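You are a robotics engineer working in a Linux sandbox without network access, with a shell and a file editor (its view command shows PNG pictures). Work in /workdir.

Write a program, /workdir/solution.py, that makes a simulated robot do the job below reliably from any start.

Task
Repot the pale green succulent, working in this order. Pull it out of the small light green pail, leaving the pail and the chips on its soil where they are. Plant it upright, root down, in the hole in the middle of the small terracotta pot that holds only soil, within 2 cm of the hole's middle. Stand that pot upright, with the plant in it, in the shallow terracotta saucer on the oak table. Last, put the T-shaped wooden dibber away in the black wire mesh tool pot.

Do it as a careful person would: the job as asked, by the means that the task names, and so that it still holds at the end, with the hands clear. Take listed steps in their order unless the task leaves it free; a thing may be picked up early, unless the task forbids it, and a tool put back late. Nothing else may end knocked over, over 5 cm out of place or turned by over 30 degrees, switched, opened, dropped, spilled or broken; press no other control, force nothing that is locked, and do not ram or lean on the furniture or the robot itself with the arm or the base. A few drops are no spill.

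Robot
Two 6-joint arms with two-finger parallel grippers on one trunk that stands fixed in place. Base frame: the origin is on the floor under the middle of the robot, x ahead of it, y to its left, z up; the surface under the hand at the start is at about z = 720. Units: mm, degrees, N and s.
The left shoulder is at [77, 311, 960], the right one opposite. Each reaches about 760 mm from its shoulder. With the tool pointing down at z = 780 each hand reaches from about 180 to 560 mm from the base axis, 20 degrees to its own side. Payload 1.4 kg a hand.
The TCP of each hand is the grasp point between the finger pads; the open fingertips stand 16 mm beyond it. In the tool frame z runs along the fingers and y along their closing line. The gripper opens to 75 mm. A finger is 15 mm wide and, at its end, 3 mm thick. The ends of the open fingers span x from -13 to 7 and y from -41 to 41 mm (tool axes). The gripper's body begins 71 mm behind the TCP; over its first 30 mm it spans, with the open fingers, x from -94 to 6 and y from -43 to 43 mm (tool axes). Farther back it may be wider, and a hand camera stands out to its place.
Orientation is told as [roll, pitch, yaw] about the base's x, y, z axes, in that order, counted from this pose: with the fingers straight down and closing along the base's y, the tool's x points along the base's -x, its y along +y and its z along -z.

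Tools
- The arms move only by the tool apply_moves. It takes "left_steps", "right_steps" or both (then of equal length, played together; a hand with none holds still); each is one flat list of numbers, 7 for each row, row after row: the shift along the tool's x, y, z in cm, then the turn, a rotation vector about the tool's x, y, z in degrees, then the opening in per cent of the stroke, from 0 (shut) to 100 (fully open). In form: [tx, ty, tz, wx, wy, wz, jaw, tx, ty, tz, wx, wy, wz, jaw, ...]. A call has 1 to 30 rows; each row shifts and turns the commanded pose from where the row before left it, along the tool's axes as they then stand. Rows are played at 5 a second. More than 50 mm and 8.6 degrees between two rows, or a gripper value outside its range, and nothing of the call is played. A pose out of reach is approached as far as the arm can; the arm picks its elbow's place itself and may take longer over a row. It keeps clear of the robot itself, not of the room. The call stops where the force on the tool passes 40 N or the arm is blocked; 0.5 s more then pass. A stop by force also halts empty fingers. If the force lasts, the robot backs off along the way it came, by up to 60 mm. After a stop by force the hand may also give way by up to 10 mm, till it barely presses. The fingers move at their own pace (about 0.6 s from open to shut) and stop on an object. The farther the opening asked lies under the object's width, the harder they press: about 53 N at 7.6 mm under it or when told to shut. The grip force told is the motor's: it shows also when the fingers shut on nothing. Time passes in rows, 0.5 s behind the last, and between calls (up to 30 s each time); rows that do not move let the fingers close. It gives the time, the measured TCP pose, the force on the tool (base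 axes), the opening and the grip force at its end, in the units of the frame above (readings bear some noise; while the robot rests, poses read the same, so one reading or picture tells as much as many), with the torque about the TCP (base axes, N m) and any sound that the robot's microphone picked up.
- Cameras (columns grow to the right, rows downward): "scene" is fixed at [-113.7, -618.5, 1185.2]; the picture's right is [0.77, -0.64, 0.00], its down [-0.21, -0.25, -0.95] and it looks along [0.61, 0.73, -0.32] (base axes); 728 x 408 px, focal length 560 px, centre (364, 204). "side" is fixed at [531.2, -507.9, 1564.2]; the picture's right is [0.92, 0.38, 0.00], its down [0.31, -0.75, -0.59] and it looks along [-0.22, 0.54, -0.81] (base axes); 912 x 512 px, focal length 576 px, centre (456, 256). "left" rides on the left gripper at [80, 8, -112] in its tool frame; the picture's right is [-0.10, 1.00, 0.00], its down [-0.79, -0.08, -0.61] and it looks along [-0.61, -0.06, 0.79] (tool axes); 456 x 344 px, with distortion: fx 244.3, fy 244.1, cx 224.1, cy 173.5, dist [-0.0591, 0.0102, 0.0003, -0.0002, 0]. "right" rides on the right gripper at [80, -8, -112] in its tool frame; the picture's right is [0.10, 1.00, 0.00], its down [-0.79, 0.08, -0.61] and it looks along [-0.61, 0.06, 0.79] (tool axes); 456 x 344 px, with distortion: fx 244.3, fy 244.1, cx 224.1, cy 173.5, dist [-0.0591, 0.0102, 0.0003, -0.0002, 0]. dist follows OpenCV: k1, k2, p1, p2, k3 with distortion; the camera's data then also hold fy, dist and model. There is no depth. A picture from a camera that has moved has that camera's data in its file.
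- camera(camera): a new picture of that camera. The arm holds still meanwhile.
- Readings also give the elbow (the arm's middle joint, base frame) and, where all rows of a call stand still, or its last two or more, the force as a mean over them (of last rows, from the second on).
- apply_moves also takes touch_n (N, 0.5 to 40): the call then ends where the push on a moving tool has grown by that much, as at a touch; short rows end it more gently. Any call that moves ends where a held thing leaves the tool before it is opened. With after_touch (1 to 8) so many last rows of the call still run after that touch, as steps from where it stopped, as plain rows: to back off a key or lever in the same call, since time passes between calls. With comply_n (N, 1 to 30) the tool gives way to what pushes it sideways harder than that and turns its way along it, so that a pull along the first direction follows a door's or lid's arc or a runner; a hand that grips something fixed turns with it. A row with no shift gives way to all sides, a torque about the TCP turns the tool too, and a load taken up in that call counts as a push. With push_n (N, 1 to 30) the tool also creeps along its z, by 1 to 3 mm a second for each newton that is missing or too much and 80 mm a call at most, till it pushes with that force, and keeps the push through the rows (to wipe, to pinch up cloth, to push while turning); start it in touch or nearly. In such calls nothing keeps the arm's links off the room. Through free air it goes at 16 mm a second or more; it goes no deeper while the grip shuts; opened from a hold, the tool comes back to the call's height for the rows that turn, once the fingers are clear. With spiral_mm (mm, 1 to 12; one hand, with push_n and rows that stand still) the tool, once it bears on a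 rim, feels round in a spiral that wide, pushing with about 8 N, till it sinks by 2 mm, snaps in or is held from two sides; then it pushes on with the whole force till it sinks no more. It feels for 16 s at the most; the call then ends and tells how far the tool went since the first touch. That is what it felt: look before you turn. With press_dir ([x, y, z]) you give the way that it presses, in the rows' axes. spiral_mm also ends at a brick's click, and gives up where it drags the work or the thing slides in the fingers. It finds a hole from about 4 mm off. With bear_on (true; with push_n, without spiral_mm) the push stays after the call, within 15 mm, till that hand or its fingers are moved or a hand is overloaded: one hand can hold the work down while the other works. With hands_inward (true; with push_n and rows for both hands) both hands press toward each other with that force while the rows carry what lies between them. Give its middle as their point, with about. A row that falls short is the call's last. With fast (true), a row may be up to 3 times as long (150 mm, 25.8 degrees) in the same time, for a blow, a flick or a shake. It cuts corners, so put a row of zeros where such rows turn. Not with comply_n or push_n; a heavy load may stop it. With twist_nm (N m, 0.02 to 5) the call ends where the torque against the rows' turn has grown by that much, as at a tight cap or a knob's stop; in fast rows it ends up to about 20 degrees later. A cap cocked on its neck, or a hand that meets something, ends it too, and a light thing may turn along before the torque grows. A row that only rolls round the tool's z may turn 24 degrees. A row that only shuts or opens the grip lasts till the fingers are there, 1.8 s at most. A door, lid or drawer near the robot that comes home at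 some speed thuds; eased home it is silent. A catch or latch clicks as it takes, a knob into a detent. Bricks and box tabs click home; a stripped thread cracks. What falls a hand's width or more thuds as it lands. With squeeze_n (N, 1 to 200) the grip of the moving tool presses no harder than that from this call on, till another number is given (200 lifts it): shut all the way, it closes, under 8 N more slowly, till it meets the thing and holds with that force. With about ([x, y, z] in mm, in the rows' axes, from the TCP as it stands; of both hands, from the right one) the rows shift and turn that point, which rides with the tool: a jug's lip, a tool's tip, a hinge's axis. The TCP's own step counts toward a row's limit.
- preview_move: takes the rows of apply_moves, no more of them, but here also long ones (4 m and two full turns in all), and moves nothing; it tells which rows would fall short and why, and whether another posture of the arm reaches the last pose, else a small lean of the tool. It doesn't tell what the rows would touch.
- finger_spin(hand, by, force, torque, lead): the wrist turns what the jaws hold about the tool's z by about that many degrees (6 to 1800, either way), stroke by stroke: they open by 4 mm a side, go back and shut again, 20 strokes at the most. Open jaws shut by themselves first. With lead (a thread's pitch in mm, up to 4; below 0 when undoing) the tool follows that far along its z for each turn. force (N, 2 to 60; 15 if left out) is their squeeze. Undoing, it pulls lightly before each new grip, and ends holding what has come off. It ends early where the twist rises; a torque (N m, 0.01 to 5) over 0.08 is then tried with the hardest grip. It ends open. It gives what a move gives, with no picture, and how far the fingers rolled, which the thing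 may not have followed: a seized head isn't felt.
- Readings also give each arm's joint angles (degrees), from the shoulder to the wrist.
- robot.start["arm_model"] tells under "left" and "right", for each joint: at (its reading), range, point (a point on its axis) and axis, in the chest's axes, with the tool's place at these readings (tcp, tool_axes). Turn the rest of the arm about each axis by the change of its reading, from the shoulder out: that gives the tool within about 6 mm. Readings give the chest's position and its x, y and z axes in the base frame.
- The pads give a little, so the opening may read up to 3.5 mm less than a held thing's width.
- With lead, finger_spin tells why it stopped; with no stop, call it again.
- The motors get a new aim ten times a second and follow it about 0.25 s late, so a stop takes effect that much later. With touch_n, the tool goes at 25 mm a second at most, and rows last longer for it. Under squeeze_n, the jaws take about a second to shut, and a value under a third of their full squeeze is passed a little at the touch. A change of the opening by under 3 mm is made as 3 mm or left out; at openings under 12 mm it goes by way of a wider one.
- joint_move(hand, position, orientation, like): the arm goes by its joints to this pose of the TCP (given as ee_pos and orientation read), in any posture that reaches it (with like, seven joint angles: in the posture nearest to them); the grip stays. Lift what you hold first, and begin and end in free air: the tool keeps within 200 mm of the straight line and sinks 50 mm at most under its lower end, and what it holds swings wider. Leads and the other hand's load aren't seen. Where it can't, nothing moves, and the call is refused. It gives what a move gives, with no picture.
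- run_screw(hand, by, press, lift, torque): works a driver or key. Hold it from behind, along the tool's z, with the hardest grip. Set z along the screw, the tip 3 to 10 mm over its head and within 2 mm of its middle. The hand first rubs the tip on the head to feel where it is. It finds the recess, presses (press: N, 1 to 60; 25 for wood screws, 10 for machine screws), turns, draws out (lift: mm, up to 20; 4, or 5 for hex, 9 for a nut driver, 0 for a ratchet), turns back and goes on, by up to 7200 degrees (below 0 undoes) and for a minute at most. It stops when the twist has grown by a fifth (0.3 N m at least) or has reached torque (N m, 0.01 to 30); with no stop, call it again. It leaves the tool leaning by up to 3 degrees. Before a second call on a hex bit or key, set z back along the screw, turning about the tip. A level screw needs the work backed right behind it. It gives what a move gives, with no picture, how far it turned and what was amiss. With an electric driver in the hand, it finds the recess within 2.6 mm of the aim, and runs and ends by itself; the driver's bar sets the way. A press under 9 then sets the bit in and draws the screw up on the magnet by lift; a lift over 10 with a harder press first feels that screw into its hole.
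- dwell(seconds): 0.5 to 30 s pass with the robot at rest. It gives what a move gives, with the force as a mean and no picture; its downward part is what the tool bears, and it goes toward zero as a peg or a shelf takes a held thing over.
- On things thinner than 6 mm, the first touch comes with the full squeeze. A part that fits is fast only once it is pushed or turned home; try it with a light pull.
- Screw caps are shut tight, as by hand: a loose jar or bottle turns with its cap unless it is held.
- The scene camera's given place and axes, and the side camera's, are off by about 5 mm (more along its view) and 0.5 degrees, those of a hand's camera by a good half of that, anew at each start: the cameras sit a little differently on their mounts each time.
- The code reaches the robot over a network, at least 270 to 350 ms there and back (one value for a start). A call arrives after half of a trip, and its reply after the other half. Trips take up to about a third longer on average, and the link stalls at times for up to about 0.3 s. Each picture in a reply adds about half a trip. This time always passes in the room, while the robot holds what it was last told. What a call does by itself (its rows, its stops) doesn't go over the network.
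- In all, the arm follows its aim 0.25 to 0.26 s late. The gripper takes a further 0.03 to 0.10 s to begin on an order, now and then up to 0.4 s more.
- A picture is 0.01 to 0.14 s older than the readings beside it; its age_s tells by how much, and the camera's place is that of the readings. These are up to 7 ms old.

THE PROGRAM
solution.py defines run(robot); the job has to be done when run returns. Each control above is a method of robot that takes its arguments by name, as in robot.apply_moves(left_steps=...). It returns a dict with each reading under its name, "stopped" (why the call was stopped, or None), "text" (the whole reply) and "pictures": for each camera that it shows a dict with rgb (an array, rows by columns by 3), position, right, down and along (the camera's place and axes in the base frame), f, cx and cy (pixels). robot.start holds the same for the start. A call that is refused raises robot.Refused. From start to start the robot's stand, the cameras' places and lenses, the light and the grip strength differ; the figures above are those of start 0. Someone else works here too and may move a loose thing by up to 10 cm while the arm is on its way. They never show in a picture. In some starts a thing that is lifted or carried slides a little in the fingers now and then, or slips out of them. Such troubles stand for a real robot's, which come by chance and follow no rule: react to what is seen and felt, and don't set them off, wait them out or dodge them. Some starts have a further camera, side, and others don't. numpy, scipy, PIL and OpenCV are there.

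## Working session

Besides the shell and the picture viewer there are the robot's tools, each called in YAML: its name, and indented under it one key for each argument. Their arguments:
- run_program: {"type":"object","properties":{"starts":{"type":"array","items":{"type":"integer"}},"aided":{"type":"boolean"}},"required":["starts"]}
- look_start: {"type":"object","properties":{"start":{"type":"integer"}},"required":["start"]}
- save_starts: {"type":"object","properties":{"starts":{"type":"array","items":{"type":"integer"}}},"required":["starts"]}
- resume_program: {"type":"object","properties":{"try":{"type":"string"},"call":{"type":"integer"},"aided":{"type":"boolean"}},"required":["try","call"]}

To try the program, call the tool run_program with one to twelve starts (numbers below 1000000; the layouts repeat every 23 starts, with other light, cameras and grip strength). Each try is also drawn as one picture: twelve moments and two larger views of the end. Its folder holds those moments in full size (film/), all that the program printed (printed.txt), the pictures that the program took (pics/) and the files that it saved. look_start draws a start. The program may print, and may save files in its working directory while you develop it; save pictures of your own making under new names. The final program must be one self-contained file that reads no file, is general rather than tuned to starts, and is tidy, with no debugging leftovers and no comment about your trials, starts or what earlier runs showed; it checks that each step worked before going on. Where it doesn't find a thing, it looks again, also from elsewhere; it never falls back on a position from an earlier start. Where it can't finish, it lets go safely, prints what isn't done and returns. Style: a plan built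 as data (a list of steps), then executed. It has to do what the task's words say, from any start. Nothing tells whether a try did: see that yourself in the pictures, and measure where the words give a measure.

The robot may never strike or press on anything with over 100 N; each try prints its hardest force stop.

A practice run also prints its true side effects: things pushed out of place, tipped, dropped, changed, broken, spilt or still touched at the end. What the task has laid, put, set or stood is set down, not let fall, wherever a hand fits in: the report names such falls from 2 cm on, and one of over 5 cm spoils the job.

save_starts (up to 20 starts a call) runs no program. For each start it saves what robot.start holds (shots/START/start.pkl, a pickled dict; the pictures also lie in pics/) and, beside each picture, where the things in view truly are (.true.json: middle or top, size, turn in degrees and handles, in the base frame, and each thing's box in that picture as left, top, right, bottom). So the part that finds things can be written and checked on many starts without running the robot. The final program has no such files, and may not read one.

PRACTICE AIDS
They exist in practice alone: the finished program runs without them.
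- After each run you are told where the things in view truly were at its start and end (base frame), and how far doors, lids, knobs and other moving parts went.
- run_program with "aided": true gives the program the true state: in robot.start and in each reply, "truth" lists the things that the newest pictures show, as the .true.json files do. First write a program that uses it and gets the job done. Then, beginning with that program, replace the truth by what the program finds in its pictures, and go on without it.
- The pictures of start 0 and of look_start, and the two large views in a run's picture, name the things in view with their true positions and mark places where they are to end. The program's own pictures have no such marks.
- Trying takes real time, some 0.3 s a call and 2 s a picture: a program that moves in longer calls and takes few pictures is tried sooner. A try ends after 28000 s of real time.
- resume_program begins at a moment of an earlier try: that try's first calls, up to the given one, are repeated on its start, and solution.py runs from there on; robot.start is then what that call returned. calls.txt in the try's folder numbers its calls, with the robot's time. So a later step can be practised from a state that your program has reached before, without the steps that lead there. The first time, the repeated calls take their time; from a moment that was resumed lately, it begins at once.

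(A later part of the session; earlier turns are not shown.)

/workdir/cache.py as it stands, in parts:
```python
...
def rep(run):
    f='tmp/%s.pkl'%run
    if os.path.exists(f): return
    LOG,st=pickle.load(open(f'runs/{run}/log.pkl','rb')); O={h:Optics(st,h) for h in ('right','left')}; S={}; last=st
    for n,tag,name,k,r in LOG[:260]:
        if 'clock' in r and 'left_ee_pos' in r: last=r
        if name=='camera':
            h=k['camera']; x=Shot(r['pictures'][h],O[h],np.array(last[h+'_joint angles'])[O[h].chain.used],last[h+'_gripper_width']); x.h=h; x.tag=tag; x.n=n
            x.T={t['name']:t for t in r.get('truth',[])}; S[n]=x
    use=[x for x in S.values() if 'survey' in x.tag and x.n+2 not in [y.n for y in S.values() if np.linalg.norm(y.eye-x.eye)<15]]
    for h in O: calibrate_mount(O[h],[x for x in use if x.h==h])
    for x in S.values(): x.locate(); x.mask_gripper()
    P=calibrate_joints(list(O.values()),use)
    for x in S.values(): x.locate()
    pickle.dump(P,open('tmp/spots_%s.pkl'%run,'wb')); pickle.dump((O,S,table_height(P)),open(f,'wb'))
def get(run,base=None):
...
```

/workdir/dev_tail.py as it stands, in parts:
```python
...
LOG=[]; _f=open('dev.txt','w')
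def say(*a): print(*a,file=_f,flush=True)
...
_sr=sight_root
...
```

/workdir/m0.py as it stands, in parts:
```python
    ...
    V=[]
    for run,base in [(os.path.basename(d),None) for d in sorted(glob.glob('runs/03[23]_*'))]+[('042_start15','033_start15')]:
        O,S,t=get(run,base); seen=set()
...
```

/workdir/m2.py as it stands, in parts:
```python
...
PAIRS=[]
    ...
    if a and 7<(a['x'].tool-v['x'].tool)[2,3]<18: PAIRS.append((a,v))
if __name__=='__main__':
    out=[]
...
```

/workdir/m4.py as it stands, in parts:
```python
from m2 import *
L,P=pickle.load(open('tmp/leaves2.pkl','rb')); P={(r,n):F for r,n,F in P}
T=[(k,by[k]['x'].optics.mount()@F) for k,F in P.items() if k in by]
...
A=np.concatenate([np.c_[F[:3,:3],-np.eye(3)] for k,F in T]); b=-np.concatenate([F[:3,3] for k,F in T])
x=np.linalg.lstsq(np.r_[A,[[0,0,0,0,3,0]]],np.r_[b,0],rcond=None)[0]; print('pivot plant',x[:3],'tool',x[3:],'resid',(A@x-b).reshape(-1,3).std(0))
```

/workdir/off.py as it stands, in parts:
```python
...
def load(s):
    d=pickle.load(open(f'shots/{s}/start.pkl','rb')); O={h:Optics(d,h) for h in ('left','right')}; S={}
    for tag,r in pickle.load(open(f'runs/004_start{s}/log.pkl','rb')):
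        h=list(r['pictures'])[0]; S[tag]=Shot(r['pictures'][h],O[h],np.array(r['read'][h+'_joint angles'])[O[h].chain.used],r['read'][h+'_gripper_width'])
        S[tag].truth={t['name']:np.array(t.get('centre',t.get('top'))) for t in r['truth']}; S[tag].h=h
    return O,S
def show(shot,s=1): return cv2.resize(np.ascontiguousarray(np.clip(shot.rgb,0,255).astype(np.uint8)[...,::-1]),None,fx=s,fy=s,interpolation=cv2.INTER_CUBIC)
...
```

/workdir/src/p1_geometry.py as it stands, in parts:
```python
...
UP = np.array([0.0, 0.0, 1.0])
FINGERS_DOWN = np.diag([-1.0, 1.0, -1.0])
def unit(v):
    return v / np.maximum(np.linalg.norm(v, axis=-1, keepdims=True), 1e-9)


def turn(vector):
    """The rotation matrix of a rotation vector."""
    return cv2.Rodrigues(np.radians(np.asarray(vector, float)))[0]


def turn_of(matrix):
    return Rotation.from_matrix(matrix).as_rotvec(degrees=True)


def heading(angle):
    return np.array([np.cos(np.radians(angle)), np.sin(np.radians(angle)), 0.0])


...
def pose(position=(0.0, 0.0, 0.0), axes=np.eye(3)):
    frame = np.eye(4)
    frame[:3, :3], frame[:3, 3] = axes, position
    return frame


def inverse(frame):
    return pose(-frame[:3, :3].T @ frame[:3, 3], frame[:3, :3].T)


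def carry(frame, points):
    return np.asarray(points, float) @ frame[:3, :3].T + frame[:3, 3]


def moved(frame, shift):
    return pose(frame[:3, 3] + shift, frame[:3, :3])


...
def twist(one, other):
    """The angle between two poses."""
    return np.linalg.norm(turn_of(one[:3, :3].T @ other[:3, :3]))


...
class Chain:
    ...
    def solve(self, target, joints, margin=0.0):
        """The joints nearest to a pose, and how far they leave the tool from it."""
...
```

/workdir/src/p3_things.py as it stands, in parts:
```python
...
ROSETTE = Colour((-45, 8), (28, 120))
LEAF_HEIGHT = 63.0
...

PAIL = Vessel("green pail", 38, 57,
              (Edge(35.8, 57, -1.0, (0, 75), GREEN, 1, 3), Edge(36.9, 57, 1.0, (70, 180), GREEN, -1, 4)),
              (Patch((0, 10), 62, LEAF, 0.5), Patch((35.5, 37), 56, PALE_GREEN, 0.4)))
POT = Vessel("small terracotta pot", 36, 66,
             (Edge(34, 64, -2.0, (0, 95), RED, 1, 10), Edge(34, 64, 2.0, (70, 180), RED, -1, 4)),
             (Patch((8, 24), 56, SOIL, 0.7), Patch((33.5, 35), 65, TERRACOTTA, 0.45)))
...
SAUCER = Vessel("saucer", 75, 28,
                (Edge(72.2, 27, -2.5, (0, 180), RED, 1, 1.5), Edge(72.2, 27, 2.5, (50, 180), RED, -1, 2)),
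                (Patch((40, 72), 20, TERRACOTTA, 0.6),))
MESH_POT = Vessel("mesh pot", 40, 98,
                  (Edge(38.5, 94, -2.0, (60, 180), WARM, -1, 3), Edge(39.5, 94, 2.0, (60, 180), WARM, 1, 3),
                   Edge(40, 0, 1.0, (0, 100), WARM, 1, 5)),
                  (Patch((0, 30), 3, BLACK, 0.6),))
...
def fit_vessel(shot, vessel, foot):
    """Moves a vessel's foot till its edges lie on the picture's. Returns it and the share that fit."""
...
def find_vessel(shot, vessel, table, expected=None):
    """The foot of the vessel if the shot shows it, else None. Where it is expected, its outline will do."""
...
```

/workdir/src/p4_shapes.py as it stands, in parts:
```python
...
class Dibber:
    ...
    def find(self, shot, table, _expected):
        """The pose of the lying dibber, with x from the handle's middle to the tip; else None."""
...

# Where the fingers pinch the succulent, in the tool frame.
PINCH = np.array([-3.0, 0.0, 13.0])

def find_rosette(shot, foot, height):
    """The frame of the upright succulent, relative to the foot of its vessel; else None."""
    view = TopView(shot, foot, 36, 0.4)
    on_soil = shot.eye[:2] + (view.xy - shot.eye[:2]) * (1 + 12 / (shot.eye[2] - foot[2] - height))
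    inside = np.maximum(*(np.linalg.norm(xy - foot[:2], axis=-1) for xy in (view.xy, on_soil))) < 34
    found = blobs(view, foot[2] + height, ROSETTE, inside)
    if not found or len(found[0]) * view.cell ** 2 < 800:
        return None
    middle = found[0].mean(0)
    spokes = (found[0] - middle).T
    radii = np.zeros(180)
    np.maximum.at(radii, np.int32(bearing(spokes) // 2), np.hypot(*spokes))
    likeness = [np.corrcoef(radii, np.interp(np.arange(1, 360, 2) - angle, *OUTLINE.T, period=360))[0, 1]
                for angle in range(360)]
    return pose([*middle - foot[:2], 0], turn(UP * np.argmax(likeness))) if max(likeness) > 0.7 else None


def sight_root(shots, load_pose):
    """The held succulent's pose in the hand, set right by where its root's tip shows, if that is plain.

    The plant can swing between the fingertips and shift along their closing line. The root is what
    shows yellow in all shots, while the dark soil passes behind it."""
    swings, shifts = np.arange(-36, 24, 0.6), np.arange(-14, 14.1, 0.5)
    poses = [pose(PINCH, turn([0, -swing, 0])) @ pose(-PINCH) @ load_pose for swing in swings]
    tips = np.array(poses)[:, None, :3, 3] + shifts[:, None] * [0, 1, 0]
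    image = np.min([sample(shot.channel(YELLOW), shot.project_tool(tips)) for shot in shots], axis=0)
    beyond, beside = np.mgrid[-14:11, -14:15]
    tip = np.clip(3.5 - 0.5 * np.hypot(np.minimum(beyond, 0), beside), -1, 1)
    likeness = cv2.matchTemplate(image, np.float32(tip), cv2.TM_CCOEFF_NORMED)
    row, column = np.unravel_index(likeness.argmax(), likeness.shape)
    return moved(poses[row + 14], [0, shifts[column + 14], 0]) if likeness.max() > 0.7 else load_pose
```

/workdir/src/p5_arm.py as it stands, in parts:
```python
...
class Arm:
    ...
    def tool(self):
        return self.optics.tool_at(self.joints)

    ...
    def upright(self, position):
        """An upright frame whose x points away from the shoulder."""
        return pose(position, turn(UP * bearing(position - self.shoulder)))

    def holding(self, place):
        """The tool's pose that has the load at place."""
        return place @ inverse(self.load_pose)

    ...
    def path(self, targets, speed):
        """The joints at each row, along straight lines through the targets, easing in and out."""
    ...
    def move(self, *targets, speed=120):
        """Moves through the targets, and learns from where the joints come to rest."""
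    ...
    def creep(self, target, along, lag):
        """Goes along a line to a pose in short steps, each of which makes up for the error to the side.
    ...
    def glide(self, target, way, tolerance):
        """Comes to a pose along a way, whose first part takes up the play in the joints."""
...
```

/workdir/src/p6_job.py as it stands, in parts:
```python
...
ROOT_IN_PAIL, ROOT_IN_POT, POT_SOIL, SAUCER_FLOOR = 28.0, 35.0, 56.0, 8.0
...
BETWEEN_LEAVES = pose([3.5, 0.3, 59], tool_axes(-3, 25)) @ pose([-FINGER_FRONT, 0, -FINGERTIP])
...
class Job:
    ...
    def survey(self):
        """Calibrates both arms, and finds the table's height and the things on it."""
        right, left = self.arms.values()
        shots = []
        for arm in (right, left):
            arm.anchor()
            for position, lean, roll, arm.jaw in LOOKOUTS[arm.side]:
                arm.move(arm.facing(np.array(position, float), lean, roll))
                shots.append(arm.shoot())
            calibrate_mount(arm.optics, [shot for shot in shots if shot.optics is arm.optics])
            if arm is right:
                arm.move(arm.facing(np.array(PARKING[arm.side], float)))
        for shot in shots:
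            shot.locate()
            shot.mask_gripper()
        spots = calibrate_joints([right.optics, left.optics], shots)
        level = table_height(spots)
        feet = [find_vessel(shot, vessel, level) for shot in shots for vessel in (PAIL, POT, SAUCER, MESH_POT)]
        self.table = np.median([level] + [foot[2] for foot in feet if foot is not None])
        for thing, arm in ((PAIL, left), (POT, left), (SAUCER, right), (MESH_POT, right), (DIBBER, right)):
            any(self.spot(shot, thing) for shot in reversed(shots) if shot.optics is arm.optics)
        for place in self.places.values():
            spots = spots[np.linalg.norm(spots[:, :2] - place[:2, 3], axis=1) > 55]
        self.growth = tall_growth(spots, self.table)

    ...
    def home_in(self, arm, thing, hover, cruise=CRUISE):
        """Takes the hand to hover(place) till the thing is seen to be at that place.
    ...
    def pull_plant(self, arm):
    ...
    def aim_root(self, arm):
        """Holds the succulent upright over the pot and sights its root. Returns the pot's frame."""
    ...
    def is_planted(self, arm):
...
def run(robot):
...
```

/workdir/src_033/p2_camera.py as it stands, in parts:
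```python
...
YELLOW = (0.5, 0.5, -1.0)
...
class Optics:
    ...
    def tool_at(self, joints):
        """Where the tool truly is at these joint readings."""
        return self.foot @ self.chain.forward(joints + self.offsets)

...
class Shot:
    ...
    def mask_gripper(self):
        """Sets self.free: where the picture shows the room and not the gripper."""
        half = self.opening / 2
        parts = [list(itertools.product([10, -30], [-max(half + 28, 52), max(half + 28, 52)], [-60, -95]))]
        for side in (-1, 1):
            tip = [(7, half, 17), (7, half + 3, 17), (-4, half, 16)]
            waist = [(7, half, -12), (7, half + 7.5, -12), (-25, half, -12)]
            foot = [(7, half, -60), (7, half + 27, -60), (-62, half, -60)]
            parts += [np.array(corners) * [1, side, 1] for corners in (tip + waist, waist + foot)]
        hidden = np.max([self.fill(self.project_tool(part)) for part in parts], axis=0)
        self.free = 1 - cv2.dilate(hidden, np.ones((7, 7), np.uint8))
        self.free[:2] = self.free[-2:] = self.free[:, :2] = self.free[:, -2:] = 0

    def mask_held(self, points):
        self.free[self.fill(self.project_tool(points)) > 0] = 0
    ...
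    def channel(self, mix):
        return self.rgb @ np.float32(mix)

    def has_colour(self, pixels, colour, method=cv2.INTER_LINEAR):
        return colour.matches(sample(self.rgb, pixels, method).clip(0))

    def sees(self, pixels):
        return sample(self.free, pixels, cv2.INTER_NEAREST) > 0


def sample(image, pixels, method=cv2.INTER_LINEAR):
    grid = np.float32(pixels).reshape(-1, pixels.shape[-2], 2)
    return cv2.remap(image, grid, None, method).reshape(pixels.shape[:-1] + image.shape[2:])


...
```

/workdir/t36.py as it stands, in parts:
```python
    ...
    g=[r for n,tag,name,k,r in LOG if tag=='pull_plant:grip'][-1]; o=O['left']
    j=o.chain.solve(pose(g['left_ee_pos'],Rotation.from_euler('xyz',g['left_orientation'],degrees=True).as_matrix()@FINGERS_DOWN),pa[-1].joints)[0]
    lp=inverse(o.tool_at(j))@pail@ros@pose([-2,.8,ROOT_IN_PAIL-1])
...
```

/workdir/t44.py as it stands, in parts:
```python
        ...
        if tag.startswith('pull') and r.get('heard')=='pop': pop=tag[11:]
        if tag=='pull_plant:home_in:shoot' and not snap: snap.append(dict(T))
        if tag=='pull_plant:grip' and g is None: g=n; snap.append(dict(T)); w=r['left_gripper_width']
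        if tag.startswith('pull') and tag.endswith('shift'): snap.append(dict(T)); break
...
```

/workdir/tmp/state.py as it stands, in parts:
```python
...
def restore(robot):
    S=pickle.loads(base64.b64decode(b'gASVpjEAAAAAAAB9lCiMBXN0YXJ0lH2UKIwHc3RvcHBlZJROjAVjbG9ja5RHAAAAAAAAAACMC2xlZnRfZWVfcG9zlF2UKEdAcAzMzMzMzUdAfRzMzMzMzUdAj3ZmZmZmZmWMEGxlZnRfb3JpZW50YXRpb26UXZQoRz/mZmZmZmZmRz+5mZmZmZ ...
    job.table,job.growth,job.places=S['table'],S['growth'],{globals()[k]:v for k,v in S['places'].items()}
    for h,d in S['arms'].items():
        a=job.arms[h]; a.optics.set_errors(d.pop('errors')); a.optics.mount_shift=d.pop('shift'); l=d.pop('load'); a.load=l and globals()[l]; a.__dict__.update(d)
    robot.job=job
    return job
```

```bash
cd /workdir && python - <<'E'
import re
s=open('src/p4_shapes.py').read()
a=s.index("# Where the fingers pinch the succulent"); b=s.index("def find_rosette"); c=s.index("def sight_root")
s=s[:a]+'''# Its leaves and its heart as ellipsoids, counted from the root's tip: bearing, radius and height of
# the middle, rise, and half the length, width and thickness.
LEAVES = np.array([(19, 10.5, 39.5, 33, 8.8, 5.0, 2.7), (48, 11.0, 29.1, 8, 11.0, 7.7, 1.4),
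                   (120, 14.0, 35.0, 26, 10.5, 7.9, 2.2), (195, 9.9, 27.5, 22, 15.4, 7.9, 2.0),
                   (262, 14.7, 31.2, 28, 8.4, 6.1, 1.8), (315, 18.9, 32.2, 31, 9.1, 6.8, 3.4),
                   (0, 0.0, 39.0, 0, 5.7, 4.9, 7.7)])

# The held succulent swings readily about the point where it is pinched, and hardly moves otherwise.
PINCH = pose([6.5, -0.5, 44.5])
LOOSENESS = np.array([1.0, 1.5, 1.2, 5.0, 20.0, 6.0])


'''+s[b:c]+'''def grid_around(frame, span, cell):
    """Points around the origin of a frame, on a plane that faces the camera. The rows go down its z."""
    sight = unit(frame[:3, 3])
    across = unit(np.cross(frame[:3, 2], sight))
    rows, columns = np.mgrid[-span:span + cell / 2:cell, -span:span + cell / 2:cell][..., None]
    return frame[:3, 3] + rows * np.cross(across, sight) + columns * across


def rosette_rays(shot, plant):
    """Rays to the outline of the leaves, near a succulent whose frame is given in the camera's."""
    pixels = shot.pixels(grid_around(plant @ pose(35 * UP), 36, 0.25))
    mask = shot.has_colour(pixels, ROSETTE, cv2.INTER_CUBIC) & (sample(shot.rgb, pixels)[..., 1] > 15)
    outlines = cv2.findContours(np.uint8(ndimage.binary_opening(mask, iterations=2)), cv2.RETR_EXTERNAL,
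                                cv2.CHAIN_APPROX_NONE)[0]
    outline = np.array([pixels[row, column] for each in outlines if len(each) > 80 for column, row in each[::4, 0]])
    return shot.rays(outline[shot.sees(outline)]) if len(outline) > 40 else np.zeros((0, 3))


def root_ray(shots, plant):
    """The ray to the root's tip, if that is plain: it shows yellow in all shots, while the soil passes behind it."""
    points = grid_around(plant, 12, 0.25)
    image = np.min([sample(shot.channel(YELLOW), shot.pixels(points), cv2.INTER_CUBIC) for shot in shots], axis=0)
    beyond, beside = np.mgrid[-28:21, -28:29] * 0.25
    tip = np.clip(3.5 - np.hypot(np.maximum(beyond + 2.5, 0), beside), -1, 1)
    _, likeness, _, (column, row) = cv2.minMaxLoc(cv2.matchTemplate(image, np.float32(tip), cv2.TM_CCOEFF_NORMED))
    return unit(points[row + 28, column + 28]) if likeness > 0.8 else None


def leaf_gaps(plant, rays):
    """By how much each ray passes outside the nearest leaf."""
    gaps = []
    for angle, radius, height, rise, *size in LEAVES:
        seen = inverse(plant @ pose(radius * heading(angle) + height * UP, turn(UP * angle) @ turn([0, -rise, 0])))
        eye, ways = seen[:3, 3] / size, unit(rays @ seen[:3, :3].T / size)
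        nearest = eye - ways * (ways @ eye)[:, None]
        scale = np.linalg.norm(nearest, axis=1)
        gaps.append((scale - 1) * scale / np.linalg.norm(nearest / size, axis=1))
    return np.min(gaps, axis=0)


def sight_plant(shots, gripped):
    """The succulent's pose in the hand, by its outline and its root's tip; None if it doesn't show there.

    It is sought near the pose in which it was gripped."""
    mount = shots[0].optics.mount()
    start = inverse(mount) @ gripped
    rays = np.concatenate([rosette_rays(shot, start) for shot in shots])
    if len(rays) < 40:
        return None

    def plant(scaled):
        change = scaled * LOOSENESS
        return start @ PINCH @ pose(change[:3], turn(change[3:])) @ inverse(PINCH)

    def misses(scaled, tip=None):
        gaps = leaf_gaps(plant(scaled), rays) / TOL
        aside = [] if tip is None else np.cross(tip, plant(scaled)[:3, 3]) / TIPS
        return np.r_[np.sign(gaps) * np.sqrt(WGT / len(rays) * np.log1p(gaps ** 2)), aside, scaled]

    best = min((least_squares(misses, [0, 0, 0, 0, swing, 0], ftol=1e-4) for swing in (0, 0.7, 1.4)), key=lambda fit: fit.cost)
    best = least_squares(misses, best.x, args=(root_ray(shots, plant(best.x)),), ftol=1e-4)
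    return mount @ plant(best.x)


TOL, TIPS, WGT = 0.7, 0.5, 20

'''
open('src/p4_shapes.py','w').write(s)
E
cat > m5.py <<'E'
from m2 import *
import cache,m0,m1,m2,off
G=sight_plant.__globals__
NOM=inverse(BETWEEN_LEAVES)@pose([0,.5,27])
def grip_pose(run):
    base='033_start15' if run.startswith('042') else None
    O,S,t=get(run,base); LOG,st=pickle.load(open(f'runs/{run}/log.pkl','rb')); o=O['left']
    n,g=[(n,r) for n,tag,name,k,r in LOG if tag.startswith('pull_plant:grip')][-1]
    pa=[x for x in S.values() if x.tag=='pull_plant:home_in:shoot' and x.n<n]; T=pa[0].T['green pail']['centre']; e=pose([T[0],T[1],t]); hov=[x for x in pa if x.opening>60][-1]
    p0=PAIL.find(hov,t,e); ros=find_rosette(hov,p0[:3,3],LEAF_HEIGHT); pail=pose(fit_vessel(pa[-1],PAIL,PAIL.find(pa[-1],t,p0)[:3,3])[0]-1.2*UP)
    j=o.chain.solve(pose(g['left_ee_pos'],Rotation.from_euler('xyz',g['left_orientation'],degrees=True).as_matrix()@FINGERS_DOWN),pa[-1].joints)[0]
    return inverse(o.tool_at(j))@pail@ros@pose([0,.5,27])
if not os.path.exists('tmp/gp.pkl'): pickle.dump({r:grip_pose(r) for r in {v['run'] for a,v in PAIRS}},open('tmp/gp.pkl','wb'))
GP=pickle.load(open('tmp/gp.pkl','rb'))
L,P=pickle.load(open('tmp/leaves2.pkl','rb')); P={(r,n):F for r,n,F in P}
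def ev(prior,verbose=False):
    R=[]
    for a,v in PAIRS:
        k=(v['run'],v['n'])
        if k not in P: continue
        m=v['x'].optics.mount(); F=m@P[k]; t0=time.time(); E=sight_plant([a['x'],v['x']],prior(v['run'])); d=inverse(F)@E
        R.append(np.r_[d[:3,3],turn_of(d[:3,:3]),v['n']<45 and v['run'][:3]!='042' or v['n']==19,(inverse(F)@prior(v['run']))[:3,3]])
        if verbose: print(k,v['tilt'],R[-1][:6],'%.1fs'%(time.time()-t0))
    R=np.array(R); f=R[:,6]>0; np.set_printoptions(formatter={'float':'{:5.2f}'.format})
    print(' first',R[f,:6].mean(0),R[f,:6].std(0),'prior',R[f,7:].mean(0),R[f,7:].std(0)); print(' later',R[~f,:6].mean(0),R[~f,:6].std(0))
if __name__=='__main__':
    ev(lambda r:GP[r],True); ev(lambda r:NOM)
E
time python m5.py
```

```text
('032_start0', 41) 0 [ -0.5  -0.3   0.0  -0.3   1.7  -2.0] 0.2s
('032_start0', 51) 5 [ -0.4  -0.1   0.3  -0.5   0.4  -1.2] 0.2s
('032_start12', 41) 2 [  0.7  -0.2  -0.7   0.2   1.1  -1.8] 0.3s
('032_start12', 52) 12 [  1.2  -0.2  -1.0   0.1   0.8  -2.8] 0.3s
('032_start12', 66) 25 [  2.6  -0.1  -0.8   0.3  -1.1  -3.0] 0.2s
('032_start12', 83) 27 [  2.7  -0.2  -0.8   0.2  -1.4  -1.9] 0.2s
('032_start12', 98) 33 [  7.0   0.2  -1.6   2.0  -7.7  -1.4] 0.2s
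('032_start12', 111) 38 [  1.1  -0.2  -0.1   0.3  -0.3  -3.9] 0.2s
('032_start12', 120) 41 [ 14.5   0.0  -1.6   2.4 -17.8   4.3] 0.2s
('032_start12', 132) 40 [ 14.4   6.8   0.6  11.2 -17.2  -5.8] 0.2s
('032_start14', 41) 1 [  1.4  -0.4  -1.5  -0.4   1.2  -1.8] 0.2s
('032_start14', 53) 4 [  1.9  -0.3  -1.2   0.3   0.2  -0.8] 0.2s
('032_start14', 62) 6 [  1.1  -0.0  -0.9   0.2   0.6   0.3] 0.2s
('032_start14', 71) 7 [  1.0  -0.2  -0.7   0.1   0.7  -0.6] 0.3s
('032_start3', 41) 1 [  0.7   0.0  -0.9   0.2   1.3  -0.7] 0.2s
('032_start3', 58) 2 [  0.2  -0.1  -0.5   0.1   1.2  -0.1] 0.2s
('032_start3', 73) 6 [  1.7  -0.2  -1.0   0.2   0.3  -1.1] 0.2s
('032_start6', 41) 1 [ -0.4  -0.1   0.1  -0.1   1.2  -2.2] 0.2s
('032_start6', 53) 9 [  0.1  -0.1  -0.2  -0.1   1.0  -2.9] 0.2s
('032_start7', 41) 1 [  0.9  -0.4  -1.0  -0.2   1.2  -1.1] 0.2s
('032_start9', 41) 5 [ -1.4   0.5   1.1  -0.8   0.6  -4.4] 0.2s
('032_start9', 50) 5 [ -1.6   0.7   1.5  -0.1   0.7  -4.5] 0.2s
('033_start0', 41) 10 [ -0.0  -0.0   1.1   0.5  -4.2   4.1] 0.2s
('033_start0', 54) 13 [ -0.6  -0.3   1.2   0.6  -2.5   3.9] 0.3s
('033_start12', 41) 2 [  1.3  -0.2  -1.4   0.2   1.3  -1.1] 0.2s
('033_start13', 41) 1 [  0.0   0.3  -0.3   0.5   0.8  -0.2] 0.2s
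('033_start14', 41) 3 [  0.9   0.1  -0.8   0.6   0.5  -0.1] 0.2s
('033_start15', 41) 3 [ -0.2  -0.2   0.3  -0.7   0.1  -0.0] 0.2s
('033_start15', 61) 18 [  0.6  -0.4  -0.2  -0.5   0.2  -1.0] 0.2s
('033_start15', 78) 4 [ -0.5  -0.1   0.3  -0.8  -0.2   2.6] 0.2s
('033_start15', 91) 12 [  2.2   0.0  -0.8   0.7  -3.6   5.0] 0.2s
('033_start15', 102) 23 [  3.0   0.2  -0.7   0.1  -3.0   4.2] 0.3s
('033_start16', 41) 1 [ -0.4   0.2  -0.2   0.2   1.4  -0.6] 0.2s
('033_start17', 41) 2 [ -1.2   0.1   1.1   0.1   0.4  -1.3] 0.2s
('033_start3', 44) 1 [ -0.2  -0.1   0.2   0.1   0.5  -2.5] 0.2s
('033_start6', 41) 0 [ -1.1   0.2  -0.0   0.3   2.4  -0.5] 0.2s
('033_start9', 41) 0 [ -1.4  -0.1   0.6  -0.9   2.0  -2.4] 0.2s
('033_start9', 51) 3 [ -1.6   0.2   1.1  -0.3   1.5  -2.7] 0.2s
('042_start15', 19) 2 [ -1.3   0.2   1.1  -0.5   0.6   0.9] 0.2s
('042_start15', 34) 5 [ -1.4  -0.0   1.0  -0.3  -0.2   3.5] 0.2s
('042_start15', 42) 7 [ -1.0  -0.0   0.8  -0.2  -0.3   2.2] 0.3s
('042_start15', 56) 3 [ -1.7  -0.3   0.8  -0.3   0.1   7.9] 0.3s
('042_start15', 60) 10 [ -1.0  -0.2   0.6   0.5  -0.0   6.4] 0.3s
('042_start15', 81) 6 [ -0.3   0.1  -0.1   0.5  -2.7   7.0] 0.3s
('042_start15', 96) 16 [  0.8   0.1   0.0   0.3  -2.7   9.3] 0.3s
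('042_start15', 112) 25 [  0.5   0.1   0.5   0.4  -3.8   6.6] 0.3s
('042_start15', 130) 32 [  1.1  -0.0   0.1   0.2  -3.9   5.5] 0.3s
 first [-0.13 -0.03 -0.07 -0.06  0.78 -0.98] [ 0.90  0.23  0.84  0.45  1.34  1.70] prior [ 1.84  0.12  0.14] [ 1.42  1.28  0.86]
 later [ 1.64  0.19 -0.12  0.61 -2.09  1.20] [ 3.90  1.28  0.83  2.10  4.65  4.08]
 first [-1.55  0.18  1.22 -0.06  0.49 -0.53] [ 0.90  0.31  0.83  0.56  1.42  2.01] prior [ 0.04  0.25  1.38] [ 1.50  1.48  0.81]
 later [ 0.07 -0.01  0.57  0.06 -2.14  2.36] [ 3.11  0.31  0.94  0.75  4.31  4.28]
real	0m33.928s
user	0m31.809s
sys	0m1.867s
```

```bash
cd /workdir && cat > m6.py <<'E'
from m5 import *
T=[(k[0],by[k]['x'].optics.mount()@F) for k,F in P.items() if k in by]; runs=sorted({r for r,F in T})
A=np.concatenate([np.c_[F[:3,:3],-np.kron(np.eye(len(runs))[runs.index(r)],np.eye(3))] for r,F in T]); b=-np.concatenate([F[:3,3] for r,F in T])
reg=np.zeros((1,A.shape[1])); reg[0,1]=1
x=np.linalg.lstsq(np.r_[A,reg],np.r_[b,0],rcond=None)[0]; q=x[3:].reshape(-1,3); print('pivot plant',x[:3],'resid',(A@x-b).reshape(-1,3).std(0))
print('tool',q.mean(0),q.std(0)); 
g=np.array([carry(GP[r],x[:3]) for r in runs]); print('grip',g.mean(0),g.std(0),'diff',(q-g).mean(0),(q-g).std(0),'half',(q-g/2).std(0)); print('nom',carry(NOM,x[:3]))
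for r,a,c in zip(runs,q,g): print(r,a,c)
G['PINCH']=pose(x[:3])
for sw,w in ((20,20),(40,20),(40,60)):
    G['LOOSENESS'][4]=sw; G['WGT']=w; print(sw,w); ev(lambda r:GP[r])
E
python m6.py
```

```text
pivot plant [  7.3  -0.1  42.9] resid [  0.3   0.3   0.3]
tool [ -1.3   0.5   9.6] [  1.0   0.7   1.3]
grip [ -2.3   0.0   9.7] [  0.7   0.7   0.7] diff [  0.9   0.5  -0.1] [  1.0   0.8   1.4] half [  0.9   0.7   1.3]
nom [ -1.1   0.3   7.7]
032_start0 [ -1.6   0.6  10.0] [ -1.9   0.1  10.1]
032_start12 [ -1.3   1.1   8.8] [ -2.0  -0.4  11.0]
032_start14 [ -0.7   0.6   7.4] [ -2.7  -1.0   8.9]
032_start3 [ -0.9   0.9   8.9] [ -2.9  -0.1  10.0]
032_start6 [ -1.3   1.2   9.9] [ -2.2   0.1  10.2]
032_start7 [ -0.7   0.4   8.3] [ -2.9   0.7   9.5]
032_start9 [ -3.3   0.8  11.0] [ -2.8  -0.0   9.8]
033_start0 [ -3.8  -0.4  12.6] [ -2.9  -0.2   9.3]
033_start12 [  0.3   0.0   7.0] [ -2.2  -0.7   9.4]
033_start13 [ -1.2  -0.6   9.8] [ -1.8   0.8  10.6]
033_start14 [ -0.6   0.8   8.9] [ -2.4   1.2   9.9]
033_start15 [ -0.9  -0.3   9.6] [ -1.4  -0.5   9.7]
033_start16 [ -1.3   0.2  10.0] [ -2.3   0.5  10.3]
033_start17 [ -1.4   1.5  11.0] [ -1.1   1.4  10.2]
033_start3 [ -1.0   2.0   9.7] [ -2.7   0.3   8.7]
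033_start6 [ -1.4   0.6   9.0] [ -2.8  -0.0   9.5]
033_start9 [ -2.8   0.8  11.1] [ -3.5  -0.6  10.1]
042_start15 [ -0.2  -0.5   9.5] [ -0.4  -0.8   7.9]
20 20
 first [-0.12 -0.00 -0.09 -0.01  0.82 -0.97] [ 0.91  0.24  0.85  0.47  1.36  1.71] prior [ 1.84  0.12  0.14] [ 1.42  1.28  0.86]
 later [ 1.45 -0.08 -0.17  0.16 -1.50  1.29] [ 3.43  0.22  0.82  0.72  3.96  4.07]
40 20
 first [-0.11  0.00 -0.09 -0.00  0.81 -0.97] [ 0.91  0.26  0.85  0.43  1.41  1.66] prior [ 1.84  0.12  0.14] [ 1.42  1.28  0.86]
 later [ 0.62 -0.08 -0.06  0.00 -0.39  0.97] [ 1.44  0.22  0.74  0.36  1.50  4.24]
40 60
 first [ 0.01  0.01 -0.05 -0.04  0.52 -0.85] [ 0.92  0.30  0.78  0.49  1.29  0.98] prior [ 1.84  0.12  0.14] [ 1.42  1.28  0.86]
 later [ 0.56 -0.09 -0.05 -0.24 -0.64  0.17] [ 1.27  0.28  0.65  0.42  1.61  3.58]
```

```bash
cd /workdir && sed -i 's/^PINCH = pose(.*/PINCH = pose([7.3, 0, 43])/; s/^LOOSENESS = .*/LOOSENESS = np.array([1.0, 1.5, 1.2, 5.0, 40.0, 6.0])/; s/^TOL, TIPS, WGT = .*/TOL, TIPS, WGT = 0.7, 0.5, 50/' src/p4_shapes.py && cat > m7.py <<'E'
from m5 import *
R=[]
for a,v in PAIRS:
    k=(v['run'],v['n'])
    if not(v['n']<45 and v['run'][:3]!='042'): continue
    x=v['x']; m=x.optics.mount(); F=m@P[k]; ray=unit(F[:3,3]-m[:3,3]); e=lambda E:(E-F)[:3,3]@ray
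    G['LOOSENESS'][:3]=1,1.5,1.2; e0=e(sight_plant([a['x'],x],GP[v['run']])); e1=e(sight_plant([a['x'],x],NOM))
    G['LOOSENESS'][:3]=9; e2=e(sight_plant([a['x'],x],NOM))
    O,S,t=get(v['run']); feet=[f for y in S.values() if 'survey' in y.tag for w in (PAIL,POT,SAUCER,MESH_POT) for f in [find_vessel(y,w,t)] if f is not None]; t=np.median([t]+[f[2] for f in feet])
    w=unit(v['pot']+60*UP-x.eye); dz=(v['pot'][2]-t)/w[2]; d2=(v['pot']-a['pot'])@w
    pa=[y for y in S.values() if y.tag=='pull_plant:home_in:shoot'][-1]; T=pa.T['green pail']['centre']; pf=find_vessel(pa,PAIL,t,pose([T[0],T[1],t])); 
    pl=[y for y in S.values() if y.tag.startswith('plant:sho')]
    R.append([e0,e1,e2,dz,d2,(pf[2]-t)/unit(pf+57*UP-pa.eye)[2],x.optics.mount_shift@ray,t-720]); print(k,np.array(R[-1]))
R=np.array(R); print(R.mean(0),R.std(0)); print(np.corrcoef(R.T).round(2)[:3].tolist())
E
time python m7.py
```

```text
('032_start0', 41) [ -0.1  -2.1   0.5  -1.2  -0.7  -1.7  -6.0  -0.2]
('032_start12', 41) [  0.9  -1.6  -2.0  -3.5  -1.6  -0.8  -0.2   0.8]
('032_start14', 41) [  2.3   0.6   1.5  -3.3  -1.0  -2.8  -2.8   0.0]
('032_start3', 41) [  1.2  -1.2  -0.4  -2.8  -0.6  -0.4  -4.0   0.2]
('032_start6', 41) [ -0.3  -2.4  -1.0  -1.0  -0.3  -1.4  -0.8   0.7]
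('032_start7', 41) [  1.4  -0.7   0.5  -1.8  -1.4  -2.6  -0.3  -0.2]
('032_start9', 41) [ -1.6  -3.6  -2.7  -4.8  -0.6  -4.4   0.8  -1.0]
('033_start0', 41) [ -0.4  -2.4   3.7  -0.7  -1.2  -1.7  -6.0   0.7]
('033_start12', 41) [  1.7   0.0  -2.7  -3.4  -1.6   0.3  -0.1   0.7]
('033_start13', 41) [  0.1  -2.1  -1.4  -1.4  -0.4  -2.2  -2.5   0.9]
('033_start14', 41) [  1.3  -0.6  -0.4  -2.6  -1.1  -2.2  -2.9   0.5]
('033_start15', 41) [ -0.5  -1.7  -0.9  -0.7  -0.2  -0.9  -6.9   1.2]
('033_start16', 41) [ -0.1  -2.3   0.1  -3.2  -0.9  -1.3  -2.5   1.6]
('033_start17', 41) [ -1.8  -3.2  -4.0  -2.3  -0.3  -3.4   0.8   1.3]
('033_start3', 44) [  0.0  -1.5  -0.2  -3.0  -0.5  -2.9  -4.1  -0.2]
('033_start6', 41) [ -0.6  -2.6  -3.2  -0.6  -1.2  -0.7  -0.9   0.5]
('033_start9', 41) [ -1.2  -3.8  -1.5  -3.9  -0.3  -1.1   0.8  -0.4]
[  0.1  -1.8  -0.8  -2.4  -0.8  -1.8  -2.2   0.4] [  1.1   1.2   1.8   1.2   0.5   1.2   2.4   0.7]
[[1.0, 0.95, 0.38, -0.09, -0.62, 0.3, -0.16, -0.0], [0.95, 1.0, 0.35, -0.02, -0.54, 0.21, -0.25, 0.05], [0.38, 0.35, 1.0, 0.25, -0.18, -0.03, -0.66, -0.09]]
real	4m21.362s
user	4m19.309s
sys	0m2.137s
```

```bash
cd /workdir
cat dev_tail.py mk.sh e21.py st.py; python - <<'E'
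import pickle
LOG,st=pickle.load(open('/workdir/runs/042_start15/log.pkl','rb'))
for n,tag,name,k,r in LOG[20:26]: print(n,tag,name,'truth' in r,list(r.get('pictures',{})),[t['centre'] for t in r.get('truth',[]) if 'pale green' in t['name']])
E
```

```text
# ---- dev logging (not part of the final program)
import pickle, traceback, inspect
np.set_printoptions(precision=1,suppress=True,linewidth=200)
LOG=[]; _f=open('dev.txt','w')
def say(*a): print(*a,file=_f,flush=True)
SHORT={'pale green succulent':'plant','small terracotta pot':'pot','plant saucer':'sau','wooden dibber':'dib','wire mesh tool pot':'mesh','green pail':'pail'}
class Spy:
    def __init__(s,r): s.r=r; s.start=r.start; s.Refused=r.Refused; s.n=0; s.seen={}; s.job=None
    def __getattr__(s,name):
        f=getattr(s.r,name)
        def g(**k):
            r=f(**k); s.n+=1
            al=[x for x in inspect.stack(0) if isinstance(x.frame.f_locals.get('self'),(Job,Arm))]; st=[x for x in al if isinstance(x.frame.f_locals['self'],Job)]
            tag=':'.join(x.function for x in al[::-1][:len(st)+1]).replace('carry_out:','')
            if st: s.job=st[0].frame.f_locals['self']
            ch=[]
            for t in (r.get('truth') or []) if r.get('pictures') else []:
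                if t['name'] in SHORT:
                    v=(*[int(round(c)) for c in t['centre']],t['tilt'],t['yaw'])
                    if s.seen.get(t['name'])!=v: s.seen[t['name']]=v; ch.append(SHORT[t['name']]+str(v).replace(' ',''))
            h=k.get('camera') or k.get('hand') or ('left' if 'left_steps' in k else 'right')
            line='%d %s %s %s'%(s.n,tag,name[:5],h[0])
            if 'clock' in r and h+'_ee_pos' in r and s.job:
                a=s.job.arms[h]; a.note(r)
                line+=' t%.0f %s w%.1f f%s'%(r['clock'],a.tool[:3,3],a.opening,np.round(r[h+'_contact_force']).astype(int))
            if r.get('stopped'): line+=' STOP '+r['stopped']
            if 'heard' in r.get('text',''): line+=' SOUND '+r['text'][r['text'].index('heard'):][:30].split('\n')[0]
            say(line,*ch)
            LOG.append((s.n,tag,name,k,{a:b for a,b in r.items() if a!='text' or r.get('stopped') or 'sound' in b or 'heard' in b})); return r
        return g
_spot=Job.spot
def _s(self,shot,thing,*a):
    p=_spot(self,shot,thing,*a); say('   spot',thing.name,self.places[thing][:3,3] if p else None); return p
_ch=Job.choose
def _c(self,arm,poses,rise,o,v):
    k=_ch(self,arm,poses,rise,o,v); say('   choose',k,'room %.0f'%self.room(poses[k],o,v)); return k
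Job.choose=_c
_sh=Dibber.shows
def _d(self,*a):
    k=_sh(self,*a); say('   shows',k); return k
Dibber.shows=_d
_si=Dibber.stands_in
def _d2(self,*a):
    k=_si(self,*a); say('   stands_in',k); return k
Dibber.stands_in=_d2
Job.spot=_s
_sr=sight_root
def sight_root(shots,lp):
    o=_sr(shots,lp); d=inverse(lp)@o; say('   root',None if o is lp else (d[:3,3],turn_of(d[:3,:3]))); return o
_gl=Arm.glide
def _g(self,target,way,tol):
    say('   glide to',target[:3,3]); _gl(self,target,way,tol)
Arm.glide=_g
_fr=find_rosette
def find_rosette(*a):
    o=_fr(*a); say('   rosette',None if o is None else (o[:2,3],round(bearing(o[:,0])))); return o
_ti=Trouble.__init__
def _t(self,*a): _ti(self,*a); say('   TROUBLE',*a)
Trouble.__init__=_t
_run=run
def run(robot):
    robot=Spy(robot)
    try: _run(robot)
    finally: pickle.dump((LOG,robot.start),open('log.pkl','wb'))
#!/bin/sh
cd /workdir; if [ "$1" = final ]; then cat src/p*.py > solution.py; else cat src/p*.py dev_tail.py $1 > solution.py; fi; python -c "import ast;ast.parse(open('solution.py').read())"

def _run(robot):
    job=restore(robot); arm=job.arms['left']
    print(job.carry_out(PLAN[0])); job.park(arm)
# python st.py RUN CALL : state of the job after that call, as tmp/state.py
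import pickle,sys,os,base64,numpy as np,io,contextlib
run,N=sys.argv[1],int(sys.argv[2]); out='/workdir/tmp/state_%s_%d.py'%(run,N)
if not os.path.exists(out):
    LOG,start=pickle.load(open(f'/workdir/runs/{run}/log.pkl','rb'))
    src=open(f'/workdir/runs/{run}/solution.py').read().split('# ---- dev logging')[0]
    G={'__name__':'__main__'}; exec(compile(src,'sol','exec'),G)
    class End(BaseException): pass
    class R:
        class Refused(Exception): pass
        def __init__(s): s.start=start; s.i=0
        def __getattr__(s,name):
            def f(**k):
                if s.i>=N: raise End
                e=LOG[s.i]; s.i+=1; assert e[2]==name,(e[:3],name); return dict({'text':''},**e[4])
            return f
    J=[]; init=G['Job'].__init__
    def _i(s,r): init(s,r); J.append(s)
    G['Job'].__init__=_i
    try: G['run'](R())
    except End: pass
    j=J[0]; names={id(G[k]):k for k in G if k.isupper()}
    st={k:start[k] for k in start if k not in('pictures','truth','text')}; st['pictures']={h:{k:v for k,v in start['pictures'][h].items() if k!='rgb'} for h in('left','right')}
    S=dict(start=st,table=j.table,growth=j.growth,places={names[id(k)]:v for k,v in j.places.items()},
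      arms={h:dict(errors=a.optics.errors,shift=a.optics.mount_shift,load=a.load and names[id(a.load)],**{k:getattr(a,k) for k in('joints','leads','jaw','aim','load_pose','gripped_at','opening')}) for h,a in j.arms.items()})
    open(out,'w').write('''
import base64
def restore(robot):
    S=pickle.loads(base64.b64decode(%r)); robot.start=S['start']; job=Job(robot)
    job.table,job.growth,job.places=S['table'],S['growth'],{globals()[k]:v for k,v in S['places'].items()}
    for h,d in S['arms'].items():
        a=job.arms[h]; a.optics.set_errors(d.pop('errors')); a.optics.mount_shift=d.pop('shift'); l=d.pop('load'); a.load=l and globals()[l]; a.__dict__.update(d)
    robot.job=job
    return job
'''%base64.b64encode(pickle.dumps(S)))
os.system('cp %s /workdir/tmp/state.py'%out)
21 plant:_g apply_moves True [] [[349.0, -5.0, 817.0]]
22 plant:_g apply_moves True [] [[348.0, -5.0, 812.0]]
23 plant:_g apply_moves True [] [[350.0, -6.0, 809.0]]
24 plant:_g apply_moves True [] [[349.0, -6.0, 807.0]]
25 plant:_g apply_moves True [] [[351.0, -7.0, 805.0]]
26 plant:_g apply_moves True [] [[351.0, -8.0, 802.0]]
```

```bash
cd /workdir && python - <<'E'
def sub(f,a,b):
    s=open(f).read(); assert s.count(a)==1,(f,a,s.count(a)); open(f,'w').write(s.replace(a,b))
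p2='src/p2_camera.py'; p4='src/p4_shapes.py'; p6='src/p6_job.py'
sub(p2,'''        """Sets self.free: where the picture shows the room and not the gripper."""''','''        """Notes where the picture shows the room and not the gripper."""''')
sub(p2,'''self.free[:, :2] = self.free[:, -2:] = 0
''','''self.free[:, :2] = self.free[:, -2:] = 0
        self.free_or_held = self.free.copy()
''')
sub(p2,'''    def sees(self, pixels):
        return sample(self.free, pixels, cv2.INTER_NEAREST) > 0''','''    def sees(self, pixels, or_held=False):
        return sample(self.free_or_held if or_held else self.free, pixels, cv2.INTER_NEAREST) > 0''')
sub(p4,"outline[shot.sees(outline)]","outline[shot.sees(outline, or_held=True)]")
s=open(p4).read(); c=s.index("def sight_plant")
s=s[:c]+'''def sight_plant(shots, supposed):
    """The succulent's pose in the hand, set right by its outline and its root's tip where these show."""
    mount = shots[0].optics.mount()
    start = inverse(mount) @ supposed
    rays = np.concatenate([rosette_rays(shot, start) for shot in shots])
    if len(rays) < 40:
        return supposed

    def plant(scaled):
        change = scaled * LOOSENESS
        return start @ PINCH @ pose(change[:3], turn(change[3:])) @ inverse(PINCH)

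    def misses(scaled, tip=None):
        gaps = leaf_gaps(plant(scaled), rays) / 0.7
        aside = [] if tip is None else np.cross(tip, plant(scaled)[:3, 3]) / 0.5
        return np.r_[np.sign(gaps) * np.sqrt(50 / len(rays) * np.log1p(gaps ** 2)), aside, scaled]

    fits = [least_squares(misses, [0, 0, 0, 0, swing, 0], ftol=1e-4) for swing in (-0.3, 0.0, 0.3, 0.6, 0.9)]
    by_leaves = min(fits, key=lambda fit: fit.cost).x
    return mount @ plant(least_squares(misses, by_leaves, args=(root_ray(shots, plant(by_leaves)),), ftol=1e-4).x)


'''
open(p4,'w').write(s)
sub(p6,'''            shots = []
            for height in (POT_SOIL + 28, POT_SOIL + 16):
                pot, shot = self.home_in(arm, POT, lambda place: arm.holding(arm.upright(place[:3, 3] + height * UP)))
                shots.append(shot)
            supposed, arm.load_pose = arm.load_pose, sight_root(shots, arm.load_pose)
            if twist(supposed, arm.load_pose) < 8:
                break
        return arm.upright(fit_vessel(shot, POT, pot[:3, 3])[0])''','''            shots, feet = [], []
            for height in (POT_SOIL + 28, POT_SOIL + 16):
                pot, shot = self.home_in(arm, POT, lambda place: arm.holding(arm.upright(place[:3, 3] + height * UP)))
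                shots.append(shot)
                feet.append(fit_vessel(shot, POT, pot[:3, 3])[0])
            supposed, arm.load_pose = arm.load_pose, sight_plant(shots, arm.load_pose)
            if twist(supposed, arm.load_pose) < 10 and np.linalg.norm(feet[1] - feet[0]) < 4:
                return arm.upright(np.mean(feet, axis=0))
        return arm.upright(feet[-1])''')
sub('dev_tail.py','''_sr=sight_root
def sight_root(shots,lp):
    o=_sr(shots,lp); d=inverse(lp)@o; say('   root',None if o is lp else (d[:3,3],turn_of(d[:3,:3]))); return o''','''_sr=sight_plant
def sight_plant(shots,lp):
    o=_sr(shots,lp); d=inverse(lp)@o; say('   root',None if o is lp else (d[:3,3],turn_of(d[:3,:3]))); return o
_rr=root_ray
def root_ray(*a):
    o=_rr(*a)
    if o is None: say('   no tip')
    return o''')
E
cat > e22.py <<'E'

def true_root(arm):
    T={t['name']:t for t in LOG[-1][4]['truth']}; p=T['pale green succulent']; h=np.array(T['small terracotta pot']['centre'])
    R=(arm.tool@arm.load_pose)[:3,:3]; r=np.array(p['centre'])-R@[2.3,-3.3,25]
    return arm.upright(h)[:3,:3].T@(r-[h[0],h[1],776]),p['tilt']
def _run(robot):
    job=restore(robot); arm=job.arms['left']; job.pull_plant(arm)
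    for aside in OFFS:
        def root_at(point): return moved(hand, point - (hand @ arm.load_pose)[:3, 3])
        before=arm.load_pose; pot, hand = job.aim_root(arm), arm.tool; d=inverse(before)@arm.load_pose
        mouth = carry(pot, [*aside, POT_SOIL])
        arm.glide(root_at(mouth + 3 * UP), -22 * UP, 1.8); a=true_root(arm); e=(inverse(pot)@arm.tool@arm.load_pose)[:3,3]-[0,0,POT_SOIL]
        ok=arm.creep(root_at(mouth - 8 * UP), -UP, 3); b=true_root(arm); f=(inverse(pot)@arm.tool@arm.load_pose)[:3,3]-[0,0,POT_SOIL]
        print(aside,'chg',turn_of(d[:3,:3]).round(),'est',e,'true',*a,'->',ok,'est',f,'true',*b)
        arm.move(root_at(mouth + 10 * UP), speed=25)
    job.plant(arm); print(job.is_planted(arm))
OFFS=[(0,0),(1.5,0),(3,0),(4.5,0),(-1.5,0),(1,2),(1,-2),(-3,0)]
E
python st.py 033_start15 27 && ./mk.sh "tmp/state.py e22.py"
```

```text
(no output)
```

resume_program:
  try: "033_start15"
  call: 27
  aided: true

```text
start 15: the program ran to its end; ended at 347 s after 201 calls; force stops 0; side effects: none; picture: runs/043_start15/film.png
truly, at the start (base frame, mm): green pail middle [500.0, 200.0, 752.0], turned -90.0 degrees; pale green succulent middle [497.0, 199.0, 773.0], turned -90.0 degrees; planting hole in the small terracotta pot top [350.0, 0.0, 749.0], turned -90.0 degrees; small terracotta pot middle [350.0, 0.0, 753.0], turned -90.0 degrees; plant saucer middle [290.0, -160.0, 734.0], turned -90.0 degrees; wooden dibber middle [430.0, -127.0, 726.0], turned -90.0 degrees; wire mesh tool pot middle [520.0, -200.0, 769.0], turned -90.0 degrees; white planted pot middle [477.0, 108.0, 784.0], turned -90.0 degrees; round terracotta planter middle [574.0, 17.0, 795.0], turned -90.0 degrees; coir tuft middle [515.0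, 224.0, 771.0], turned 173.0 degrees; lime succulent middle [639.0, 617.0, 893.0], turned -90.0 degrees; black glazed pot middle [640.0, 620.0, 866.0], turned -90.0 degrees; dry leaf middle [589.0, -110.0, 722.0], turned -54.0 degrees; leaf brush middle [445.0, -360.0, 725.0], turned -87.0 degrees
truly, at the end (base frame, mm): green pail middle [498.0, 200.0, 752.0], turned -90.0 degrees; pale green succulent middle [351.0, -4.0, 781.0], turned -140.0 degrees; planting hole in the small terracotta pot top [350.0, 0.0, 749.0], turned -89.0 degrees; small terracotta pot middle [350.0, 0.0, 753.0], turned -89.0 degrees; plant saucer middle [290.0, -160.0, 734.0], turned -90.0 degrees; wooden dibber middle [430.0, -127.0, 726.0], turned -90.0 degrees; wire mesh tool pot middle [520.0, -200.0, 769.0], turned -90.0 degrees; white planted pot middle [477.0, 108.0, 784.0], turned -90.0 degrees; round terracotta planter middle [574.0, 17.0, 795.0], turned -90.0 degrees; coir tuft middle [513.0, 223.0, 771.0], turned 172.0 degrees; red-edged succulent middle [586.0, 203.0, 809.0], turned -90.0 degrees; leaf brush middle [445.0, -360.0, 725.0], turned -87.0 degrees; dry leaf middle [589.0, -110.0, 722.0], turned -54.0 degrees; frilled terracotta pot middle [591.0, 202.0, 767.0], turned -90.0 degrees; bare-root green succulent middle [496.0, -399.0, 727.0], turned -85.0 degrees; bark chip middle [628.0, 176.0, 799.0], turned 155.0 degrees
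(0, 0) chg [-3.  1. -8.] est [-2.   0.1  2.9] true [ 0.8 -1.2  0.9] 5 -> False est [ 1.8 -0.2  0. ] true [ 4.6 -1.8 -1.1] 5
(1.5, 0) chg [-0.  1. -0.] est [-0.1 -0.   3.7] true [ 2.9 -0.8  3.1] 3 -> False est [ 4.4  0.3 -0.8] true [ 6.1 -0.8 -1. ] 2
(3, 0) chg [-1.  3. -3.] est [ 2.5 -0.   2.3] true [4.1 1.2 1.2] 2 -> False est [ 6.7 -0.9 -1.5] true [ 6.6  0.5 -1.9] 6
(4.5, 0) chg [-1.  5. -1.] est [ 4.4 -0.2  3.7] true [ 6.1 -1.6  3.3] 4 -> False est [ 8.8 -0.  -2.2] true [ 8.  -1.6 -1.8] 10
(-1.5, 0) chg [-2.  6. -0.] est [-1.6 -0.6  3.7] true [-0.  -2.   3.4] 6 -> False est [ 2.4  0.3 -1.5] true [ 2.6 -1.2 -1.7] 10
(1, 2) chg [-3.  4. -0.] est [-0.5  1.7  3.2] true [2.2 1.5 3.1] 6 -> True est [-0.6  1.5 -9.4] true [ 2.   1.5 -9.9] 7
(1, -2) chg [ 3. -1.  0.] est [ 1.6 -1.8  3.4] true [ 3.2 -4.4  4.2] 2 -> False est [ 2.1 -2.1 -2. ] true [ 3.4 -4.4 -1.8] 3
(-3, 0) chg [-3.  2.  0.] est [-3.1  0.6  3.4] true [ 0.  -0.2  2. ] 6 -> True est [-3.3  0.1 -7.2] true [-0.  -0.2 -8. ] 6
True
```

```bash
cd /workdir
sed -e 's/job=restore(robot);/job=Job(robot); job.survey();/' -e 's/^OFFS=.*/OFFS=[(-1.5,0),(-4,0),(-1.5,1.7),(-1.5,-1.7),(1,0),(-6,0)]/' -e 's/    job.plant(arm); print.*//' e22.py > e23.py && python - <<'E'
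s=open('/workdir/e23.py').read()
s=s.replace("""print(aside,'chg',turn_of(d[:3,:3]).round(),'est',e,'true',*a,'->',ok,'est',f,'true',*b)""","""print(aside,'%.0f'%turn_of(d[:3,:3])[1],e,a[0],'->',int(ok),f,*b)""")
open('/workdir/e23.py','w').write(s)
E
./mk.sh e23.py
```

```text
(no output)
```

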